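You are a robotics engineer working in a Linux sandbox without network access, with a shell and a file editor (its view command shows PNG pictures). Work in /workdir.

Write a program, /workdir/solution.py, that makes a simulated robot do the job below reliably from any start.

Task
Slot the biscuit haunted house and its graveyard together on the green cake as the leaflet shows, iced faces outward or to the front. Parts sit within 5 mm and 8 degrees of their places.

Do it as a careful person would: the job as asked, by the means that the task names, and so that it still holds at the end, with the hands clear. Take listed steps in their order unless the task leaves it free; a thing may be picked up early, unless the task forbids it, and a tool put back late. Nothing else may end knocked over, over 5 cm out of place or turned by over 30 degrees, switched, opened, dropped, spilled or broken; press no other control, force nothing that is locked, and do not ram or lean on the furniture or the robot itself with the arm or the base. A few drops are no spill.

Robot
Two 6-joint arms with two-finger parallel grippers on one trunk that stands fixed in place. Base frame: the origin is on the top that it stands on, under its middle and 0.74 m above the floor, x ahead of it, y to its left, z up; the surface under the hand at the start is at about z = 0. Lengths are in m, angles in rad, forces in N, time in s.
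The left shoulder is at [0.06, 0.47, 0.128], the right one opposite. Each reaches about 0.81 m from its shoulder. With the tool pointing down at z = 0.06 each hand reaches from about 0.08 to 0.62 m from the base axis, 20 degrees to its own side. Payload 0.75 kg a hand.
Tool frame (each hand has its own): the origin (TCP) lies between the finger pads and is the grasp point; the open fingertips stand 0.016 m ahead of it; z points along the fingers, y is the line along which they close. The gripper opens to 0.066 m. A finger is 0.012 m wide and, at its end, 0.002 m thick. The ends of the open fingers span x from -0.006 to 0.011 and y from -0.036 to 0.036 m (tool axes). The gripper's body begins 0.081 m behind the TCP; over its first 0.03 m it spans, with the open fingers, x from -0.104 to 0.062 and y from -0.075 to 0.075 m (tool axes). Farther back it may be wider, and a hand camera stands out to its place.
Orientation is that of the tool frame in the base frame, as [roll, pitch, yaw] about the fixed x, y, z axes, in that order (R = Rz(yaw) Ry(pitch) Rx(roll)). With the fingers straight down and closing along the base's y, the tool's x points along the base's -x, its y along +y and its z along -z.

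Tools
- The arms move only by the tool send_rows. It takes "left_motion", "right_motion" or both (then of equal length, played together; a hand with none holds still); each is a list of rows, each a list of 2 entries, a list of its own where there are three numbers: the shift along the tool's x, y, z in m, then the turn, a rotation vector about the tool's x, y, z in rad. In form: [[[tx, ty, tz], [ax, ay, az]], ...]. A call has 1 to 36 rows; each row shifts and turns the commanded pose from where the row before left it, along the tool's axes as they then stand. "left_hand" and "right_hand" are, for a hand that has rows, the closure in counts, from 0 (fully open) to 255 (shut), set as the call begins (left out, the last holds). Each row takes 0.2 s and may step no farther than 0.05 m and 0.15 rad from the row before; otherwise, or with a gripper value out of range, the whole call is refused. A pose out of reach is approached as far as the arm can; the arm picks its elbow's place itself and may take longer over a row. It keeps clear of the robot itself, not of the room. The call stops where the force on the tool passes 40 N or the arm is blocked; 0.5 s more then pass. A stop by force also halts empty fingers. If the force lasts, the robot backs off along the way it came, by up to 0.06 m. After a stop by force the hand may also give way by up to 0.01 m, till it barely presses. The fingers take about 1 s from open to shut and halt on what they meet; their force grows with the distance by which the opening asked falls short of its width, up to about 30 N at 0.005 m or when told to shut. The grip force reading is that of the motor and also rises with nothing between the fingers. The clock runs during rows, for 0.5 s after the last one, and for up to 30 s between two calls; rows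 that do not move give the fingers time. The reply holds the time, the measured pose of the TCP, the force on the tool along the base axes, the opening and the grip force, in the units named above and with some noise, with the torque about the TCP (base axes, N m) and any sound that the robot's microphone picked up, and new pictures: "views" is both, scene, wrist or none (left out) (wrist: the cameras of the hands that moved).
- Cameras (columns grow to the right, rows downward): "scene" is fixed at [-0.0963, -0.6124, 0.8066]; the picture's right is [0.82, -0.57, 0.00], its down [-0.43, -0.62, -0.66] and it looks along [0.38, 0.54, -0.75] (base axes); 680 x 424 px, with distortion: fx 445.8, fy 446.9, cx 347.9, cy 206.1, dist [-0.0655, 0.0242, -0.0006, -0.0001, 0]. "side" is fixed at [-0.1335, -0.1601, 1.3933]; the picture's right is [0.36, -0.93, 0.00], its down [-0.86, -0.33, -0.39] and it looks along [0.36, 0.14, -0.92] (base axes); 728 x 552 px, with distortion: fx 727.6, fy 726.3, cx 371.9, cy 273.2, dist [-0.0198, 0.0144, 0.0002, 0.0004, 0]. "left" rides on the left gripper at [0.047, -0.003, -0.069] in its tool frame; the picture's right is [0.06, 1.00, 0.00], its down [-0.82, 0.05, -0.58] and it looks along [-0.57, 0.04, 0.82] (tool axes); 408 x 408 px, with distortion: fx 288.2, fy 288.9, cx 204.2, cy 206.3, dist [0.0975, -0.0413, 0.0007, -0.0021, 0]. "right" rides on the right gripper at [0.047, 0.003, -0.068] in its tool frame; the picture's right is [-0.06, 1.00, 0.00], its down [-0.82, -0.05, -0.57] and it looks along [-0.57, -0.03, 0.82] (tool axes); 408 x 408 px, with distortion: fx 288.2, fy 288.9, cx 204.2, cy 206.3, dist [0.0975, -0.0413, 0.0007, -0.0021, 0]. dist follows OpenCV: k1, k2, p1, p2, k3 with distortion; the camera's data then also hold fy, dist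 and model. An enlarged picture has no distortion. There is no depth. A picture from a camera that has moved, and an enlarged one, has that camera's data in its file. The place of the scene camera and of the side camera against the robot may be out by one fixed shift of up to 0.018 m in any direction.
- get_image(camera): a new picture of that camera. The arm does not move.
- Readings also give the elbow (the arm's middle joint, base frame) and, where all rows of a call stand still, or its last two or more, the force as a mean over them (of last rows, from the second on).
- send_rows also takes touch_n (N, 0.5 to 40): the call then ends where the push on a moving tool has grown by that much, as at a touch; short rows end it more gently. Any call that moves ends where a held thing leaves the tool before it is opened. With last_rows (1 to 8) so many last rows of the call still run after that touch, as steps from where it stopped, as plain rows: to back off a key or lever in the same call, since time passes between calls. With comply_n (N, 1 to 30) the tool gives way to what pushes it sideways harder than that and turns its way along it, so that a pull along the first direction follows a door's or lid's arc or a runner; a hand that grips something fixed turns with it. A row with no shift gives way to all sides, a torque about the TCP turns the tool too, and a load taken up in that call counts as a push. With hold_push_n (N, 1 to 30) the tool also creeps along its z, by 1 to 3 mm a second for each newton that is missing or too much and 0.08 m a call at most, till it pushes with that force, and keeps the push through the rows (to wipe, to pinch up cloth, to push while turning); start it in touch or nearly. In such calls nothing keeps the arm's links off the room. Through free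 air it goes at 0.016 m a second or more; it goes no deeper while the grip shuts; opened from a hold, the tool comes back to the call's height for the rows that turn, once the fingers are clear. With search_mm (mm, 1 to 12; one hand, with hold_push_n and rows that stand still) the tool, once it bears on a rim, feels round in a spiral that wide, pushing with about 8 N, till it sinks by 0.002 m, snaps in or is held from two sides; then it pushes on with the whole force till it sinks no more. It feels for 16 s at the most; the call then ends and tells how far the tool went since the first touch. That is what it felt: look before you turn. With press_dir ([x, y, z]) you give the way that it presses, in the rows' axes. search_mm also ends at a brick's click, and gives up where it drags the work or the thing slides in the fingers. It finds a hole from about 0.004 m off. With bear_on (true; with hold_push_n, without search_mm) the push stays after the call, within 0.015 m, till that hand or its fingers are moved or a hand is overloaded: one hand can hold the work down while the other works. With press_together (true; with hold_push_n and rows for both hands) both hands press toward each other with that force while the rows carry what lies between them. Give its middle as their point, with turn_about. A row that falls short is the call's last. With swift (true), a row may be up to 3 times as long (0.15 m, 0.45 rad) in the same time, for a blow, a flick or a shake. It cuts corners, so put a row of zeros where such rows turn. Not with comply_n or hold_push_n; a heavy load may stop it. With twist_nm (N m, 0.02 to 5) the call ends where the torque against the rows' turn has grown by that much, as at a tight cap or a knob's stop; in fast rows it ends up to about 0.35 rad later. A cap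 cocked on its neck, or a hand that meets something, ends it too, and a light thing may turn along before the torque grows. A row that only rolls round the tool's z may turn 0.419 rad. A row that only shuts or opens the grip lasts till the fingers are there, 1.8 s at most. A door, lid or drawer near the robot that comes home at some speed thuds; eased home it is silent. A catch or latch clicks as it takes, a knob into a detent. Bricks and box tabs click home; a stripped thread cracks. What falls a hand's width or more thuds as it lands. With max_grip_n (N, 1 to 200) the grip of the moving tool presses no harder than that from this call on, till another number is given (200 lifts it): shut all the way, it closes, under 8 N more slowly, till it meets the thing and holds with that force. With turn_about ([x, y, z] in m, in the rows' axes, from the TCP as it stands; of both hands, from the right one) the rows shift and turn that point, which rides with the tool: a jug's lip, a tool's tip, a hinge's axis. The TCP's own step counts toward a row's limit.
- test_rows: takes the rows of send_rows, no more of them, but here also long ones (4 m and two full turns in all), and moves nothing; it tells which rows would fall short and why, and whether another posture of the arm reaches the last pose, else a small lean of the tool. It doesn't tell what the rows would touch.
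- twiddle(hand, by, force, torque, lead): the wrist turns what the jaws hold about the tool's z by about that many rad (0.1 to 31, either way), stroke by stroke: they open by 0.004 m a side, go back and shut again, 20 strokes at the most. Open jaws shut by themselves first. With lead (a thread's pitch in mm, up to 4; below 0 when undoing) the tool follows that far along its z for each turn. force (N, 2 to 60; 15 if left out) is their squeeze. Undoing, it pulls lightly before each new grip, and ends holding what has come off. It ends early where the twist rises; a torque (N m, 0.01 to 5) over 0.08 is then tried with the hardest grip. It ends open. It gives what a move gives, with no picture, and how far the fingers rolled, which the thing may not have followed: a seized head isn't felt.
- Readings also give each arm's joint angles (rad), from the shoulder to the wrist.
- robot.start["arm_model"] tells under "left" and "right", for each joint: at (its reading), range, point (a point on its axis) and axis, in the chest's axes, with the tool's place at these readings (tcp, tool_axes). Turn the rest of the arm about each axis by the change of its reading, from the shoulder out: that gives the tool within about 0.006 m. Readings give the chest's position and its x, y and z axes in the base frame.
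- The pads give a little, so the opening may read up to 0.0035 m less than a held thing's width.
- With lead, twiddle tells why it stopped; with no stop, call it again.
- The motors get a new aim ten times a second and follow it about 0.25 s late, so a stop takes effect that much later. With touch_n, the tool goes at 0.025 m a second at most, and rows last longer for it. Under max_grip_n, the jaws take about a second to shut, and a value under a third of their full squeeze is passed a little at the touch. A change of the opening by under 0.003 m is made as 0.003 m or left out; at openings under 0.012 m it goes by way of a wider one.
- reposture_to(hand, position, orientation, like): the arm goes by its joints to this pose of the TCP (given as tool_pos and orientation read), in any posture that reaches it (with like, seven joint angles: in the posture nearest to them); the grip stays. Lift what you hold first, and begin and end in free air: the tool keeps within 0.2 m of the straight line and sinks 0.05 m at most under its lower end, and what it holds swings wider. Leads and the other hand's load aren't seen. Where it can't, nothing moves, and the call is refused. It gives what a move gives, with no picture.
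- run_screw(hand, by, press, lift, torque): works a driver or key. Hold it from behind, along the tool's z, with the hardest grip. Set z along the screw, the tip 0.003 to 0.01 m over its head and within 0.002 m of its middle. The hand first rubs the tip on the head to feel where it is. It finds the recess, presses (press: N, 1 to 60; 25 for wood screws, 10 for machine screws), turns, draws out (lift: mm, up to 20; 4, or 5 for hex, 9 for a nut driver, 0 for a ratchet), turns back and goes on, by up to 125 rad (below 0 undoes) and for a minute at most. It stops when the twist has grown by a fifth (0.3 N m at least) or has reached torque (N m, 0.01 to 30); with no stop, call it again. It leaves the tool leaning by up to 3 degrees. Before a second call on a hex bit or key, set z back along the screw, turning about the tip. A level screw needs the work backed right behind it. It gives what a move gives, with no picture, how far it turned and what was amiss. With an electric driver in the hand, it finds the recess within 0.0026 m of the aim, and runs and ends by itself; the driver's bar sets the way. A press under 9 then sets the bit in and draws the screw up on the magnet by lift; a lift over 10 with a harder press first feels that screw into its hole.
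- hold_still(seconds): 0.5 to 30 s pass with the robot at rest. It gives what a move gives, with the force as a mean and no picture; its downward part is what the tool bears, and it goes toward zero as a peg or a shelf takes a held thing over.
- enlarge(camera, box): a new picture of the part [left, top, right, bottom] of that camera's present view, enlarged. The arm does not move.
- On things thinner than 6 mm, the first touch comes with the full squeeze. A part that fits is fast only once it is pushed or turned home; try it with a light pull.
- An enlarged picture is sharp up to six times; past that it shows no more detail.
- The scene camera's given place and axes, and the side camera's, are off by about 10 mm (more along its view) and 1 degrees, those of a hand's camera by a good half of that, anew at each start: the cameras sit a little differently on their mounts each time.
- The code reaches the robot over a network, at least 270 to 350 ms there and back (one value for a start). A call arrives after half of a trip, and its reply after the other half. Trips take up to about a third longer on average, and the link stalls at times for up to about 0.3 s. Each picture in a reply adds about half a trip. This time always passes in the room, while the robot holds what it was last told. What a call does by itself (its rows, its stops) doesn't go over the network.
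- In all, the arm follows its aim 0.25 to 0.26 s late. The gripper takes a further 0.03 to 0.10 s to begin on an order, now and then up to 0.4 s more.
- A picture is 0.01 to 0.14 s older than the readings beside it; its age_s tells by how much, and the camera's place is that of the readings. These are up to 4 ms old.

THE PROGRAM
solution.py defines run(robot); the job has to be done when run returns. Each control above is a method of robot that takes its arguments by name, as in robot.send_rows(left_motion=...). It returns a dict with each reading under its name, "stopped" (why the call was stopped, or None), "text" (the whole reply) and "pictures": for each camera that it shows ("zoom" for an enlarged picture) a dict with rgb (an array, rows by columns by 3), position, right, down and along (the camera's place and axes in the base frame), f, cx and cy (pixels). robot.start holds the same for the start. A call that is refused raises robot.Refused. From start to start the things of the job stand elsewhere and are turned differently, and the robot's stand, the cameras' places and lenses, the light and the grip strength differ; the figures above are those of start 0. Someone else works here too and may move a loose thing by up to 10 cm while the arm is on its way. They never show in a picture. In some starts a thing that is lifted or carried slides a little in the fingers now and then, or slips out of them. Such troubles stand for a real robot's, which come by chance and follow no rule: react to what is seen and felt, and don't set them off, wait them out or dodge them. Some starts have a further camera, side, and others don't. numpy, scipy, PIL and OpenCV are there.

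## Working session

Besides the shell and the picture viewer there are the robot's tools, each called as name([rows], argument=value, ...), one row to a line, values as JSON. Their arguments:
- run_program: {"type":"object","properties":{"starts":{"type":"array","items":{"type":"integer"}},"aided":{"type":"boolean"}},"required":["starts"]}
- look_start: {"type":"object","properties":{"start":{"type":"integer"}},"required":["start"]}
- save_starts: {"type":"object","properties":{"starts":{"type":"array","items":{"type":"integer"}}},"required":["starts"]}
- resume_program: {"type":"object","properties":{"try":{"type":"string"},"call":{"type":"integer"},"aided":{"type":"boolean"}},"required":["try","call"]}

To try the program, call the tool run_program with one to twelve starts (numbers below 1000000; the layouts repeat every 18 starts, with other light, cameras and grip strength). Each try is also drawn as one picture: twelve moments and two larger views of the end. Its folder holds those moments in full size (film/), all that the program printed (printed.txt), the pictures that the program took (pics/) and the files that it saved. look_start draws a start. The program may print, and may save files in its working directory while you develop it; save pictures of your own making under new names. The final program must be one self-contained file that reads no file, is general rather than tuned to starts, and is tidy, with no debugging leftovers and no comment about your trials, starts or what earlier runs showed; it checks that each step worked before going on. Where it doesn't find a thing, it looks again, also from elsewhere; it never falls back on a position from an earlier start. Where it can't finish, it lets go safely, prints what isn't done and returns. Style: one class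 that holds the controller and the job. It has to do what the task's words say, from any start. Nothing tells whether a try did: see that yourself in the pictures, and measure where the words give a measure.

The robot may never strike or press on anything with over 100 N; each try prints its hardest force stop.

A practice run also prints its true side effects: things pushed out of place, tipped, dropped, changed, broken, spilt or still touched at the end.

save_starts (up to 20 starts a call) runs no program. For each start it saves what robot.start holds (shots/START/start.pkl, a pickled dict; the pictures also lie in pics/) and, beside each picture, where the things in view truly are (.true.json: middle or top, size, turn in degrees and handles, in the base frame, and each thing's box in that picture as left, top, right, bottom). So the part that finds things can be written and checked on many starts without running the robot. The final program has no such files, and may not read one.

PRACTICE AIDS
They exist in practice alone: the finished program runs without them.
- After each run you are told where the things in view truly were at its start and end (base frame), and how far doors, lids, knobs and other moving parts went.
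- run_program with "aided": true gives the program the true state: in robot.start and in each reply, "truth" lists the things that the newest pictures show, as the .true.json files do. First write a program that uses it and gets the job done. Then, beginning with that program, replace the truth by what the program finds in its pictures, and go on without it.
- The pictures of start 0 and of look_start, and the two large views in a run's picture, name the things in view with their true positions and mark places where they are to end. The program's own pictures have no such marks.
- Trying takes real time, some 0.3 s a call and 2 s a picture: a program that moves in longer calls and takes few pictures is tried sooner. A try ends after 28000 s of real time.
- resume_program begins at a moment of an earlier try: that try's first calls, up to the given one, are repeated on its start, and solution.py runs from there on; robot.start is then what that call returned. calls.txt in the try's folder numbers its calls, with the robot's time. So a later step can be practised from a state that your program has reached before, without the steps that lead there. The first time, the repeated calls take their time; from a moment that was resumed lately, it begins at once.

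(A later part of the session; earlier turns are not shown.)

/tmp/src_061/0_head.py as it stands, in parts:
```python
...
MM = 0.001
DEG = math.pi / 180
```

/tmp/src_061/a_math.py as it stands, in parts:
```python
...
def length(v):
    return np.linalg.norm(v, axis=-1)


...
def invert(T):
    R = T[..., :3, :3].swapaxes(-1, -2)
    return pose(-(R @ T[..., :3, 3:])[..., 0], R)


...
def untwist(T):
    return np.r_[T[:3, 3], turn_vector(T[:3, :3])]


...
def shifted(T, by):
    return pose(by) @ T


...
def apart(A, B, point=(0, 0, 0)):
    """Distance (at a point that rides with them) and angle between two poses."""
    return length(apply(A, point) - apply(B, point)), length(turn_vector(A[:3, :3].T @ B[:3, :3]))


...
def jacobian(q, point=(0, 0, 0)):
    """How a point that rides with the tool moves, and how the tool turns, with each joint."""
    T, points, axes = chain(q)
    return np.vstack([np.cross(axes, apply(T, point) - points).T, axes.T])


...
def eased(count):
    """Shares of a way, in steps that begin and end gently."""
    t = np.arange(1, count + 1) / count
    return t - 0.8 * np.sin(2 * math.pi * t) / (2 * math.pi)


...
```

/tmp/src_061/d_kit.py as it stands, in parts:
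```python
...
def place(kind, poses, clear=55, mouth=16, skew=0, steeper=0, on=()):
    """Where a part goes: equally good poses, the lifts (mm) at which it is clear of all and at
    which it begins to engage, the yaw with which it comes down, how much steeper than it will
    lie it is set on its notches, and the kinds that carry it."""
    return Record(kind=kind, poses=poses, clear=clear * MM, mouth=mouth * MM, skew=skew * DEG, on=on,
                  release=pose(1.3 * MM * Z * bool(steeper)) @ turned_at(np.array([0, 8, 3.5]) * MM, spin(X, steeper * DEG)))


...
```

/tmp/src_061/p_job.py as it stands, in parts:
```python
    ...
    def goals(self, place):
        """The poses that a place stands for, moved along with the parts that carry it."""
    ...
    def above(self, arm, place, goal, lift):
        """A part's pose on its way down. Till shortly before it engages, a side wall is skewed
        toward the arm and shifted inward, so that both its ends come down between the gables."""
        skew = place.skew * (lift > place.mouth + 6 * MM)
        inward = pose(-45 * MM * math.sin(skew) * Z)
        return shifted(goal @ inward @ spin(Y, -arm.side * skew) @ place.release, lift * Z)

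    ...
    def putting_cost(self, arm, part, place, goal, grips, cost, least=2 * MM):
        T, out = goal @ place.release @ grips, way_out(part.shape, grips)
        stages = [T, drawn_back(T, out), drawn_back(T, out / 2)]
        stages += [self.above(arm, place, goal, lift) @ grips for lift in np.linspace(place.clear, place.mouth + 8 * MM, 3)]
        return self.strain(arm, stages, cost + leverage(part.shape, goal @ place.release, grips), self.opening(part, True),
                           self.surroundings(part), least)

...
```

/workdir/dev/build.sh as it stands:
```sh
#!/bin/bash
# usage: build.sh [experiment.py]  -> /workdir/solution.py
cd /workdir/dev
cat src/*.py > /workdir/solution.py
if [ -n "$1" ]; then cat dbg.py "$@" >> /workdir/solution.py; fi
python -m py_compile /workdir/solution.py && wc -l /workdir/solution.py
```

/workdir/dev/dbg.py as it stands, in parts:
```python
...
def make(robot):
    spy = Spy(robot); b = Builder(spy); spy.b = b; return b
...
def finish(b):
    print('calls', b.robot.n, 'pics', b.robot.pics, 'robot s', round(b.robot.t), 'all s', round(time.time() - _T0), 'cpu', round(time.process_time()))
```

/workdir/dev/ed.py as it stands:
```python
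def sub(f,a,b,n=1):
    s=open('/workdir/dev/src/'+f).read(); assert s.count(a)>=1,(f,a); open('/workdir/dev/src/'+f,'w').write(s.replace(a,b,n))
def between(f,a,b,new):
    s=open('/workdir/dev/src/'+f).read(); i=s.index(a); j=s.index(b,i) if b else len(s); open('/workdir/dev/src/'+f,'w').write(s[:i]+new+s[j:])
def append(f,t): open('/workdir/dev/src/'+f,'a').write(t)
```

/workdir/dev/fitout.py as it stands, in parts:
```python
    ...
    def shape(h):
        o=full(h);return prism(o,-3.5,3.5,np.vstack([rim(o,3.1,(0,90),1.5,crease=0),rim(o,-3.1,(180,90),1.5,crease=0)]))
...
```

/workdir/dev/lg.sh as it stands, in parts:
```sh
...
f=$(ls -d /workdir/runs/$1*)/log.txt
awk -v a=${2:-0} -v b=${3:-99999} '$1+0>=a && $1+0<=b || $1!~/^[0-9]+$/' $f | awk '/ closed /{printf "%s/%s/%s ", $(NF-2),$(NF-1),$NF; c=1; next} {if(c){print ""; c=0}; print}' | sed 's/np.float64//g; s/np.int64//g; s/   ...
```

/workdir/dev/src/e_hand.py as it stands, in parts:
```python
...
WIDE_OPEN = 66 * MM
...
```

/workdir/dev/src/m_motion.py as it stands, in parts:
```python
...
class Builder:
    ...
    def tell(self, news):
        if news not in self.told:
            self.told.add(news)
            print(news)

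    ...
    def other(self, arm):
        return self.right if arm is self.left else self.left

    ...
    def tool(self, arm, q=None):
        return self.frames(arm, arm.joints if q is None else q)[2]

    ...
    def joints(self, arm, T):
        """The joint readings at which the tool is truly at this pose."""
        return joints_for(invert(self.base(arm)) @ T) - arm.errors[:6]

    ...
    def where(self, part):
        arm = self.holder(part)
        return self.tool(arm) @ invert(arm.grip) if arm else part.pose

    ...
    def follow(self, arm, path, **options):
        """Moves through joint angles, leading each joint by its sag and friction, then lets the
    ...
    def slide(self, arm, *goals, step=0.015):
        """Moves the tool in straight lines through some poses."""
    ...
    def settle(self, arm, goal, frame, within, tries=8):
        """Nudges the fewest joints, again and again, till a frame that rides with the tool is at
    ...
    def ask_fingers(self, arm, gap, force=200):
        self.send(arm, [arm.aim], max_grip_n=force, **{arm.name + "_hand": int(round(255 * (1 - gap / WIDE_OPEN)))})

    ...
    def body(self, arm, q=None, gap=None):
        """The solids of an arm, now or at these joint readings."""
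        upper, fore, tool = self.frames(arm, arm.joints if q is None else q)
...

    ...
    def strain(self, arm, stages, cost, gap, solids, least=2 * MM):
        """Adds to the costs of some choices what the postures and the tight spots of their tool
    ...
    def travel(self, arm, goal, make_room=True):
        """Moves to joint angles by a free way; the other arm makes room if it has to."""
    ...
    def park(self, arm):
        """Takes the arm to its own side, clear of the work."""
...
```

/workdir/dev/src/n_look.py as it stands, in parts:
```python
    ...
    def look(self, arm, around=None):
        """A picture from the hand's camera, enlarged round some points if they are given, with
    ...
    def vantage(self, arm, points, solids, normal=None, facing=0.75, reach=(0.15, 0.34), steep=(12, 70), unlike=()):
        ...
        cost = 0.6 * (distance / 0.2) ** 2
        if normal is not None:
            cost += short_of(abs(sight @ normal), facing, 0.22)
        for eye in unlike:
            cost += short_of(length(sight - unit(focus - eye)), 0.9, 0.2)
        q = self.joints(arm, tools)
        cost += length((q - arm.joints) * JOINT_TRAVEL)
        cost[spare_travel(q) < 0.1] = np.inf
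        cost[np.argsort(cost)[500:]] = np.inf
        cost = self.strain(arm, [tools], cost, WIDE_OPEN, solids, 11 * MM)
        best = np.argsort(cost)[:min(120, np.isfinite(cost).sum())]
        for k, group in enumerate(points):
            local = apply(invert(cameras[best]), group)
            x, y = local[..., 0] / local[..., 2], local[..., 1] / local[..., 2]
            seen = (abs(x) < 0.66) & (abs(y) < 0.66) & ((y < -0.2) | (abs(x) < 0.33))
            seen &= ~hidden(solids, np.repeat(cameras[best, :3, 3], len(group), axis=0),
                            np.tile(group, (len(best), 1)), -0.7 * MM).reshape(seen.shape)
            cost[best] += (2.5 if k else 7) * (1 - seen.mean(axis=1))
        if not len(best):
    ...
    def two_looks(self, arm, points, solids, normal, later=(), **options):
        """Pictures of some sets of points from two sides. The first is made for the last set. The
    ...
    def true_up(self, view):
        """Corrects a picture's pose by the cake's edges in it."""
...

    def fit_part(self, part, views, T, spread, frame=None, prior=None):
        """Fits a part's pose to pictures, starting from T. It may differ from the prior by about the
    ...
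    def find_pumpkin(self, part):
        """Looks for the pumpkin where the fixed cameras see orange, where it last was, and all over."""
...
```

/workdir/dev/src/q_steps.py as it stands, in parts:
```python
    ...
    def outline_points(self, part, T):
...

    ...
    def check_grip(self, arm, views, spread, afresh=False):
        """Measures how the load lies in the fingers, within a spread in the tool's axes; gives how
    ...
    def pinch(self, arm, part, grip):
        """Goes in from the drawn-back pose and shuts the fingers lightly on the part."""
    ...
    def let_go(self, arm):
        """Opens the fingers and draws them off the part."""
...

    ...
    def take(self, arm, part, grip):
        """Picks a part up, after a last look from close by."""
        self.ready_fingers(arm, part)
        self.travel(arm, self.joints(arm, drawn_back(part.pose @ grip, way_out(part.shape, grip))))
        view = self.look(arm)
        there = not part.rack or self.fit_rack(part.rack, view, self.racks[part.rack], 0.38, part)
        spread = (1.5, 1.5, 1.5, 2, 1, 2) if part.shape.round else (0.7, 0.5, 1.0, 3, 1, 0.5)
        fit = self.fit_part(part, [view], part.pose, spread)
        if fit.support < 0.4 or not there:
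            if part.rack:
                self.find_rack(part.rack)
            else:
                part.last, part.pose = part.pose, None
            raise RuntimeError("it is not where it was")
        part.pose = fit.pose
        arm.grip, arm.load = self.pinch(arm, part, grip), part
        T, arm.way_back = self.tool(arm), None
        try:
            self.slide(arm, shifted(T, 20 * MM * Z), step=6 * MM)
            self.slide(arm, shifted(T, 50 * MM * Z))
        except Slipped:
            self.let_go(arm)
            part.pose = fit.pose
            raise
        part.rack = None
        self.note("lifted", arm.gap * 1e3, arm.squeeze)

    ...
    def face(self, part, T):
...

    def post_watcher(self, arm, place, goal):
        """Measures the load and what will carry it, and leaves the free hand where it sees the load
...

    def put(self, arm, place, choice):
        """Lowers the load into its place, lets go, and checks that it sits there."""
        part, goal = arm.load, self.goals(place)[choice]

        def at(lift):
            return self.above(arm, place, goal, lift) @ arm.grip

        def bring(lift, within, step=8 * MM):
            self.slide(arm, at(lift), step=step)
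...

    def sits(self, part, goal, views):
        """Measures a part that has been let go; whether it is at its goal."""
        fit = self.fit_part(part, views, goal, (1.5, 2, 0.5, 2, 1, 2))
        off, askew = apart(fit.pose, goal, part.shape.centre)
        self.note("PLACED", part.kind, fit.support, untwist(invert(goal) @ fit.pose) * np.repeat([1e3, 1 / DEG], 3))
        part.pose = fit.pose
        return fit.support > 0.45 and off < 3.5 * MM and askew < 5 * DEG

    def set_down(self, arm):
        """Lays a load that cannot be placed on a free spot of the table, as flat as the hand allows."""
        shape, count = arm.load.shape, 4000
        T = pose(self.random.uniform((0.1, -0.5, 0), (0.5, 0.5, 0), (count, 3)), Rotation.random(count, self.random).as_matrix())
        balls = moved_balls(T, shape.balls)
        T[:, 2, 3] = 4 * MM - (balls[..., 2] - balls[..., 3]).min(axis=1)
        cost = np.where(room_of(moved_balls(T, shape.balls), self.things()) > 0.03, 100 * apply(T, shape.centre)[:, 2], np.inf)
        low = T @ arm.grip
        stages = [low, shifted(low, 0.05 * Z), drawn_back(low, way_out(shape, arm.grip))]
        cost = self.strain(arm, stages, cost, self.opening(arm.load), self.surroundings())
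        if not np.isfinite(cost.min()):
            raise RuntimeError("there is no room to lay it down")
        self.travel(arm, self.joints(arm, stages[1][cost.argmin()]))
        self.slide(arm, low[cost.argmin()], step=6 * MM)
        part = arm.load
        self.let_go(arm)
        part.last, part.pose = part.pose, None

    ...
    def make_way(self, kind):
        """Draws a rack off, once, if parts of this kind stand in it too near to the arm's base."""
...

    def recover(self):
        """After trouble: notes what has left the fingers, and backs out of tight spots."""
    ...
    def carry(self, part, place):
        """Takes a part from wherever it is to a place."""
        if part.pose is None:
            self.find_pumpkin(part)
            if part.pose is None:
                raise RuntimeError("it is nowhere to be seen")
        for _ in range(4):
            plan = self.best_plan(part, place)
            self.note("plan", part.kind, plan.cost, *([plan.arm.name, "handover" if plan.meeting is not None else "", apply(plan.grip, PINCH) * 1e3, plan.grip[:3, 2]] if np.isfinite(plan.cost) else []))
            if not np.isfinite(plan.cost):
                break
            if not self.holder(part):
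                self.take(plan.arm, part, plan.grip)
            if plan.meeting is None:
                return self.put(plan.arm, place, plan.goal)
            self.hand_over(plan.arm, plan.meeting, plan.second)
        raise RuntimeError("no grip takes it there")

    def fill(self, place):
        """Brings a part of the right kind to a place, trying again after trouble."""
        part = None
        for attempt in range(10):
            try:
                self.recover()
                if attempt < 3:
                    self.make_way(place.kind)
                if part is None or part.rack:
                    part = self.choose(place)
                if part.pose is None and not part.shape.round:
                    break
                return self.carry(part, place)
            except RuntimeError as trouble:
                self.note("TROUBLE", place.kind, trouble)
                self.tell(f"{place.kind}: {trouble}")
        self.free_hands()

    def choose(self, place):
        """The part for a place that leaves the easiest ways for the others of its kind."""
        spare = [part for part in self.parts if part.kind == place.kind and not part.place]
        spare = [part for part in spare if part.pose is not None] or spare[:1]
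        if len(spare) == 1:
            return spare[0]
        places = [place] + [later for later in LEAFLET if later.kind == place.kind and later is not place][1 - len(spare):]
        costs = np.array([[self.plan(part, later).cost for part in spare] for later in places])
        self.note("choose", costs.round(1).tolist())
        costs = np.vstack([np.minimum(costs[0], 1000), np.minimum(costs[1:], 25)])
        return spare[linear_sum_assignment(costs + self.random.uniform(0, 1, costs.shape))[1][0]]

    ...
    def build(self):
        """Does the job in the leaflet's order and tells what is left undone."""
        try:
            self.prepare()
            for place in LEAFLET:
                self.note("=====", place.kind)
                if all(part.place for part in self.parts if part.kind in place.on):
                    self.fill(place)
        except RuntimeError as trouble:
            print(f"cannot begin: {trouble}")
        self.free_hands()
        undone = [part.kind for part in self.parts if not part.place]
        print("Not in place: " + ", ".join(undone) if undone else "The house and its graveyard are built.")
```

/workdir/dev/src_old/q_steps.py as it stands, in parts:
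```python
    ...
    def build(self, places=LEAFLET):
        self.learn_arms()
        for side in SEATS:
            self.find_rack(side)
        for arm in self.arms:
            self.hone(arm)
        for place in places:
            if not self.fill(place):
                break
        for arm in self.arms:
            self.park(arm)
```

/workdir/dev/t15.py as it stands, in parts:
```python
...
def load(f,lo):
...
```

```bash
cd /workdir/dev; cat > /tmp/e4.py <<'E'
from ed import *
sub('q_steps.py','''        arm.grip, arm.load = self.pinch(arm, part, grip), part
        T, arm.way_back = self.tool(arm), None
''','''        arm.grip, arm.load = self.pinch(arm, part, grip), part
        T, rack, part.rack, arm.way_back = self.tool(arm), part.rack, None, None
''')
sub('q_steps.py','''            part.pose = fit.pose
            raise
        part.rack = None
''','''            part.pose, part.rack = fit.pose, rack
            raise
''')
between('q_steps.py','    def put(self','    def sits(','''    def lower(self, arm, place, goal, around):
        """Lowers the load into its place, while the other hand's camera watches round some points.
        The last millimetres before it engages are left to the shoulder, which moves most surely."""
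        part = arm.load

        def at(lift):
            return self.above(arm, place, goal, lift) @ arm.grip

        def bring(lift, within, step=8 * MM):
            self.slide(arm, at(lift), step=step)
            self.settle(arm, at(lift), invert(arm.grip), within)

        def height():
            return (self.where(part) - goal @ place.release)[2, 3]

        def engaged():
            return height() + abs(self.where(part)[2, 0]) * part.shape.foot < place.mouth - 2.7 * MM

        def shifting():
            view = self.true_up(self.look(self.other(arm), around))
            return self.check_grip(arm, [view], (2, 0.25, 2, 0.5, 3, 0.3)) > 1.5 * MM

        arm.way_back = at(place.clear)
        bring(place.clear, (2, 4, 2, 20, 20, 20))
        if place.skew:
            self.slide(arm, at(place.mouth + 8 * MM))
            shifting()
            bring(place.mouth + 8 * MM, (0.6, 1.5, 0.9, 15, 20, 8))
        for _ in range(3):
            self.slide(arm, at(place.mouth + 4 * MM), step=6 * MM)
            if not shifting():
                break
        foot = invert(arm.grip)
        entry = self.joints(arm, at(place.mouth - 1.5 * MM))
        rise = np.eye(6)[1] / jacobian(entry + arm.errors[:6], foot[:3, 3])[2, 1]
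        self.settle(arm, self.tool(arm, entry + 3.7 * MM * rise), foot, (0.4, 0.9, 0.4, 10, 8, 8))
        for depth in (5.5 * MM, 7 * MM):
            drop = place.mouth - depth - height()
            self.follow(arm, [arm.joints + t * drop * rise for t in eased(4)])
            blocked = shifting()
            self.note("found", untwist(invert(goal @ place.release) @ self.where(part)) * 1e3)
            if blocked or engaged():
                break
        if not engaged():
            raise RuntimeError("it does not go in")
        for _ in range(3 + int(place.mouth / 0.02)):
            straight = part.shape.round or apart(self.where(part), goal @ place.release)[1] < 2 * DEG
            if straight and height() < 2.5 * MM:
                break
            bring(max(height() - 0.022, 1 * MM), (1.0, 1.0, 1.0, 15, 15, 15), 5 * MM)
            shifting()
            self.note("found", untwist(invert(goal @ place.release) @ self.where(part)) * 1e3)
        if not engaged():
            raise RuntimeError("it does not go in")

    def put(self, arm, place, choice):
        """Sets the load in its place, lets go, and checks that it sits there. One that slips out
        of the fingers just over its place may well have dropped into it."""
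        part, goal, watcher = arm.load, self.goals(place)[choice], self.other(arm)
        self.travel(arm, self.joints(arm, self.above(arm, place, goal, place.clear) @ arm.grip))
        around = self.post_watcher(arm, place, goal)
        goal = self.goals(place)[choice]
        if not np.isfinite(self.putting_cost(arm, part, place, goal, arm.grip[None], [0], -1.5 * MM)[0]):
            raise RuntimeError("it has shifted in the fingers")
        try:
            self.lower(arm, place, goal, around)
        except Slipped:
            if apart(self.where(part), goal)[0] > place.mouth + 10 * MM:
                raise
        self.let_go(arm)
        if not self.sits(part, goal, [self.true_up(self.look(watcher, around))]):
            self.look_for(part, watcher, goal)
        part.place = place

    def look_for(self, part, arm, goal):
        """Makes sure from two sides that a part sits at its goal."""
        points = [self.outline_points(part, goal)]
        views = self.two_looks(arm, points, self.body(self.other(arm)), self.face(part, goal))
        if not self.sits(part, goal, [self.true_up(view) for view in views]):
            if part.shape.round:
                part.last, part.pose = part.pose, None
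            raise RuntimeError("it does not sit right")

''')
E
PYTHONPATH=. python /tmp/e4.py; for r in ../runs/06[01]*; do echo -n "$(basename $r) "; grep -E "TROUBLE|=====" $r/log.txt | awk '/=====/{if(n)printf "%s:%d ",k,n; k=$3$4; n=0; next}{n++} END{if(n)printf "%s:%d ",k,n}'; echo; done
```

```text
060_start129 roof:1 fence:2 
060_start146 sidewall:2 fence:2 
061_start135 fence:1 fence:3 
061_start136 sidewall:1 roof:1 gravestone:1 
061_start137 pointedtree:1 gravestone:1 fence:1 
061_start138 pointedtree:1 pumpkin:3 fence:1 
061_start139 sidewall:1 sidewall:2 fence:3 
061_start140 sidewall:1 
061_start141 fence:1 
061_start142 
061_start143 bat:1 roof:2 ghost:10 fence:8 fence:3 
061_start144 roof:2 gravestone:1 
061_start145 gravestone:1 fence:1 fence:1 
061_start148 roof:1 ghost:1 
```

```bash
cd /workdir/dev; for r in 138 136 144; do f=../runs/061_start$r/log.txt; n=$(grep -nE "TROUBLE.*(view|free way)" $f | head -1 | cut -d: -f1); sed -n "$((n-4)),$((n+12))p" $f | grep -vE "true up|settled| fit " | sed 's/np.float64//g; s/np.int64//g; s/  */ /g' | cut -c1-150; echo; done; for r in ../runs/06[01]*; do echo -n "$(grep -c barred $r/log.txt)/$(grep -c leant $r/log.txt) "; done
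```

```text
1005 closed pumpkin 4 26.7 3.6
1009 lifted 26.7 3.6
1009 travel left [[238, -33, 158], [333, 310, 288], [350, 360, 260]]
1011 travel right [[291, 42, 121]]
1013 TROUBLE pumpkin the left camera cannot get a view
1013 plan pumpkin 0.388 right [-0.57 25.1 -2.05] [-0.09 -0.95 -0.29]
1013 travel right [[291, 42, 121]]
1014 TROUBLE pumpkin the left camera cannot get a view
1014 plan pumpkin 0.388 right [-0.57 25.1 -2.05] [-0.09 -0.95 -0.29]
1014 travel right [[291, 42, 121]]
1015 TROUBLE pumpkin the left camera cannot get a view
1015 plan pumpkin 0.388 right [-0.57 25.1 -2.05] [-0.09 -0.95 -0.29]
1015 travel right [[291, 42, 121]]
1016 vantage left 11.491 0.224 28 -68
1016 vantage left 1.859 0.18 34 -5
1017 travel left [[131, 373, 246], [200, 157, 132], [209, 58, 130]]
1021 travel left [[163, 164, 92], [244, 143, 112]]

560 travel right [[318, -5, 209]]
562 vantage left 11.865 0.246 17 -112
562 vantage left 4.806 0.183 29 10
562 travel left [[272, 295, 231], [184, 189, 166], [249, -127, 96], [228, -40, 179]]
567 TROUBLE roof the left arm has no free way
567 plan roof 0.014 right [-0.57 76.73 0. ] [ 0.64 -0.77 0. ]
567 travel right [[318, -5, 209]]
568 vantage left 12.589 0.301 14 -115
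568 vantage left 3.874 0.209 34 10
568 travel left [[209, -41, 203]]
570 travel left [[138, 270, 93], [394, 188, 168]]
575 grip 3.4 [ 0.31 -0.9 0.55]

529 plan roof 0.024 right [ 1.1 80.38 0.29] [ 0.63 -0.78 -0. ]
529 travel right [[363, -7, 207]]
530 vantage left 12.046 0.254 12 -56
530 vantage left 5.514 0.223 19 9
530 TROUBLE roof the left arm has no free way
530 plan roof 0.024 right [ 1.1 80.38 0.29] [ 0.63 -0.78 -0. ]
530 travel right [[363, -7, 207]]
531 vantage left 11.736 0.243 13 -70
531 vantage left 5.611 0.252 61 -132
531 travel left [[356, 129, 225], [421, 60, 296]]
535 travel left [[360, 128, 172], [337, 131, 169]]
539 grip 3.7 [-0.12 -0.43 -0.25]

0/0 0/0 0/0 0/0 0/0 0/0 0/0 0/0 0/0 0/0 0/0 0/0 0/0 0/0 
```

```bash
cd /workdir/dev; cat > /tmp/e5.py <<'E'
from ed import *
between('q_steps.py','''        if not self.sits(part, goal, [self.true_up(self.look(watcher''','    def set_down(','''        if not self.sits(part, goal, [self.look(watcher, around)]):
            part.last, part.pose = goal, None
            raise RuntimeError("it does not seem to sit right")

    def sits(self, part, goal, views):
        """Measures a part that has been let go; whether it is at its goal."""
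        fit = self.fit_part(part, [self.true_up(view) for view in views], goal, (1.5, 2, 0.5, 2, 1, 2))
        off, askew = apart(fit.pose, goal, part.shape.centre)
        self.note("PLACED", part.kind, fit.support, untwist(invert(goal) @ fit.pose) * np.repeat([1e3, 1 / DEG], 3))
        part.pose = fit.pose if fit.support > 0.45 else None
        return fit.support > 0.45 and off < 3.5 * MM and askew < 5 * DEG

    def look_for(self, part, place):
        """Looks for a lost part, first at its place from two sides; whether it sits there."""
        goal = min(self.goals(place), key=lambda T: apart(T, part.last)[1])
        arm = min(self.arms, key=lambda arm: length(arm.shoulder - goal[:3, 3]) + self.random.uniform(0, 0.3))
        part.pose = goal
        try:
            self.park(self.other(arm))
            views = self.two_looks(arm, [self.outline_points(part, goal)], self.body(self.other(arm)), self.face(part, goal))
        finally:
            part.pose = None
        if self.sits(part, goal, views):
            return True
        if part.shape.round:
            part.pose = None
            self.find_pumpkin(part)
        if part.pose is None:
            raise RuntimeError("it is nowhere to be seen")
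        return False

''')
sub('q_steps.py','''        if part.pose is None:
            self.find_pumpkin(part)
            if part.pose is None:
                raise RuntimeError("it is nowhere to be seen")
        for _ in range(4):
''','''        if part.pose is None and self.look_for(part, place):
            return
        for _ in range(4):
''')
between('q_steps.py','    def fill(self','    def choose(','''    def fill(self, place):
        """Brings a part of the right kind to a place, trying again after trouble; whether it did."""
        part = None
        for attempt in range(12):
            try:
                self.recover()
                if attempt < 3:
                    self.make_way(place.kind)
                if part is None or part.rack:
                    part = self.choose(place)
                self.carry(part, place)
                part.place = place
                return True
            except RuntimeError as trouble:
                self.note("TROUBLE", place.kind, trouble)
                self.tell(f"{place.kind}: {trouble}")
        return False

''')
sub('q_steps.py','''        spare = [part for part in spare if part.pose is not None] or spare[:1]
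''','')
sub('q_steps.py','''                if all(part.place for part in self.parts if part.kind in place.on):
                    self.fill(place)
''','''                if not self.fill(place):
                    break
''')
sub('n_look.py','''        cost[np.argsort(cost)[500:]] = np.inf
        cost = self.strain(arm, [tools], cost, WIDE_OPEN, solids, 11 * MM)
''','''        rough, rank = cost, cost.argsort().argsort()
        for most in (500, count):
            cost = self.strain(arm, [tools], np.where(rank < most, rough, np.inf), WIDE_OPEN, solids, 11 * MM)
            if np.isfinite(cost).sum() > 20:
                break
''')
E
PYTHONPATH=. python /tmp/e5.py; sed -n '/def put(/,/def sits/p;/def recover/,/def make_way/p' src/q_steps.py | grep -v "self.note" | head -60; grep -n "\.place" src/*.py | cut -c1-150
```

```text
    def put(self, arm, place, choice):
        """Sets the load in its place, lets go, and checks that it sits there. One that slips out
        of the fingers just over its place may well have dropped into it."""
        part, goal, watcher = arm.load, self.goals(place)[choice], self.other(arm)
        self.travel(arm, self.joints(arm, self.above(arm, place, goal, place.clear) @ arm.grip))
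        around = self.post_watcher(arm, place, goal)
        goal = self.goals(place)[choice]
        if not np.isfinite(self.putting_cost(arm, part, place, goal, arm.grip[None], [0], -1.5 * MM)[0]):
            raise RuntimeError("it has shifted in the fingers")
        try:
            self.lower(arm, place, goal, around)
        except Slipped:
            if apart(self.where(part), goal)[0] > place.mouth + 10 * MM:
                raise
        self.let_go(arm)
        if not self.sits(part, goal, [self.look(watcher, around)]):
            part.last, part.pose = goal, None
            raise RuntimeError("it does not seem to sit right")

    def sits(self, part, goal, views):
    def recover(self):
        """After trouble: notes what has left the fingers, and backs out of tight spots."""
        for arm in self.arms:
            if arm.load and not self.feel_load(arm):
                arm.load.last, arm.load.pose, arm.load = self.where(arm.load), None, None
            if arm.way_back is not None:
                if not arm.load:
                    self.set_fingers(arm, max(arm.gap, 22 * MM))
                self.go_back(arm)

    def carry(self, part, place):
        """Takes a part from wherever it is to a place."""
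        if part.pose is None and self.look_for(part, place):
            return
        for _ in range(4):
            plan = self.best_plan(part, place)
            if not np.isfinite(plan.cost):
                break
            if not self.holder(part):
                self.take(plan.arm, part, plan.grip)
            if plan.meeting is None:
                return self.put(plan.arm, place, plan.goal)
            self.hand_over(plan.arm, plan.meeting, plan.second)
        raise RuntimeError("no grip takes it there")

    def fill(self, place):
        """Brings a part of the right kind to a place, trying again after trouble; whether it did."""
        part = None
        for attempt in range(12):
            try:
                self.recover()
                if attempt < 3:
                    self.make_way(place.kind)
                if part is None or part.rack:
                    part = self.choose(place)
                self.carry(part, place)
                part.place = place
                return True
            except RuntimeError as trouble:
                self.tell(f"{place.kind}: {trouble}")
src/n_look.py:248:                    if part.place:
src/p_job.py:15:        meant = np.array([apply(self.cake @ part.place.poses[0], seat) for part in carriers])
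src/q_steps.py:166:                meant = self.cake @ carrier.place.poses[0]
src/q_steps.py:367:                part.place = place
src/q_steps.py:376:        spare = [part for part in self.parts if part.kind == place.kind and not part.place]
src/q_steps.py:420:        undone = [part.kind for part in self.parts if not part.place]
```

```bash
cd /workdir/dev; cat > /tmp/e6.py <<'E'
from ed import *
sub('q_steps.py','''        """Measures a part that has been let go; whether it is at its goal."""
        fit = self.fit_part(part, [self.true_up(view) for view in views], goal, (1.5, 2, 0.5, 2, 1, 2))
''','''        """Measures a part that has been let go; whether it is at its goal and not stuck above it."""
        views = [self.true_up(view) for view in views]
        fit = self.fit_part(part, views, goal, (1.5, 2, 0.5, 2, 1, 2))
        if fit.support < 0.6:
            stuck = self.fit_part(part, views, shifted(goal, 9 * MM * Z), (1.5, 3, 0.7, 3, 1, 4))
            fit = stuck if stuck.support > fit.support + 0.1 else fit
''')
E
PYTHONPATH=. python /tmp/e6.py; python - <<'E'
import pickle
for s in (0,1): print(pickle.load(open(f'/workdir/shots/{s}/start.pkl','rb'))['pictures']['scene']['position'])
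E
cat > x22.py <<'E'
def inject(b, todo):
    """deliberate slips: todo = {kind: [moments]}"""
    send, slide, follow = b.send, b.slide, b.follow
    def drop(arm):
        b.note('INJECT', arm.load.kind); load, arm.load = arm.load, None
        b.ask_fingers(arm, 11 * MM); arm.load = load
    def due(arm, moment):
        if arm.load and todo.get(arm.load.kind, [None])[:1] == [moment]:
            todo[arm.load.kind].pop(0); return True
    def my_slide(arm, *goals, step=0.015):
        caller = sys._getframe(1).f_code.co_name
        if caller == 'take' and due(arm, 'lift'):
            slide(arm, shifted(b.tool(arm), 8 * MM * Z), step=6 * MM); drop(arm)
        if caller == 'bring' and step == 5 * MM and due(arm, 'engaged'): drop(arm)
        return slide(arm, *goals, step=step)
    def my_follow(arm, path, **k):
        caller = sys._getframe(1).f_code.co_name
        if caller == 'lower' and due(arm, 'hover'): drop(arm)
        if caller == 'travel' and due(arm, 'air'): drop(arm)
        return follow(arm, path, **k)
    b.slide, b.follow = my_slide, my_follow
import sys
def run(robot):
    b = make(robot); key = robot.start['pictures']['scene']['position']
    if abs(key[0] - KEYS[0][0]) + abs(key[1] - KEYS[0][1]) < 3e-4:
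        inject(b, {'plain gable': ['lift', 'engaged'], 'side wall': ['engaged', 'lift'], 'bat': ['engaged'], 'split tree': ['hover'], 'gravestone': ['lift', 'hover', 'engaged'], 'pumpkin': ['engaged'], 'fence': ['hover', 'air']})
    if abs(key[0] - KEYS[1][0]) + abs(key[1] - KEYS[1][1]) < 3e-4:
        inject(b, {'house front': ['hover'], 'roof': ['lift', 'engaged'], 'pointed tree': ['engaged'], 'pumpkin': ['lift', 'air'], 'ghost': ['hover'], 'fence': ['engaged', 'lift']})
    try: b.build()
    except Exception: traceback.print_exc(file=_LOG); print(traceback.format_exc()[-600:])
    finish(b)
E
python - <<'E' >> x22.py
import pickle
print('KEYS =',[[float(v) for v in pickle.load(open(f'/workdir/shots/{s}/start.pkl','rb'))['pictures']['scene']['position']] for s in (0,1)])
E
./build.sh x22.py; cat t13.py | head -20; python t13.py 2>&1 | tail -5
```

```text
[-0.0963 -0.6124  0.8066]
[-0.2269 -0.8279  0.9142]
2094 /workdir/solution.py
from sim import *
for s in (1,2,8):
    b=world(s); racks=b.racks; b.racks={}
    for arm in b.arms:
        T=pose((0.35, arm.side*0.36, .26), about(Y,165*DEG)); q=b.joints(arm,T)
        print(b.route(arm,q,14*MM,True) is not None); arm.joints=q
    for arm in b.arms:
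        tried=[]
        for k in range(8): tried.append(b.cake_view(arm,tried))
        print(s,arm.name,len(tried),[b.route(arm,q,14*MM,True) is not None for q in tried])
2 right 8 [True, True, True, True, True, True, True, True]
True
True
8 left 8 [True, True, True, True, True, True, True, True]
8 right 8 [True, True, True, True, True, True, True, True]
```

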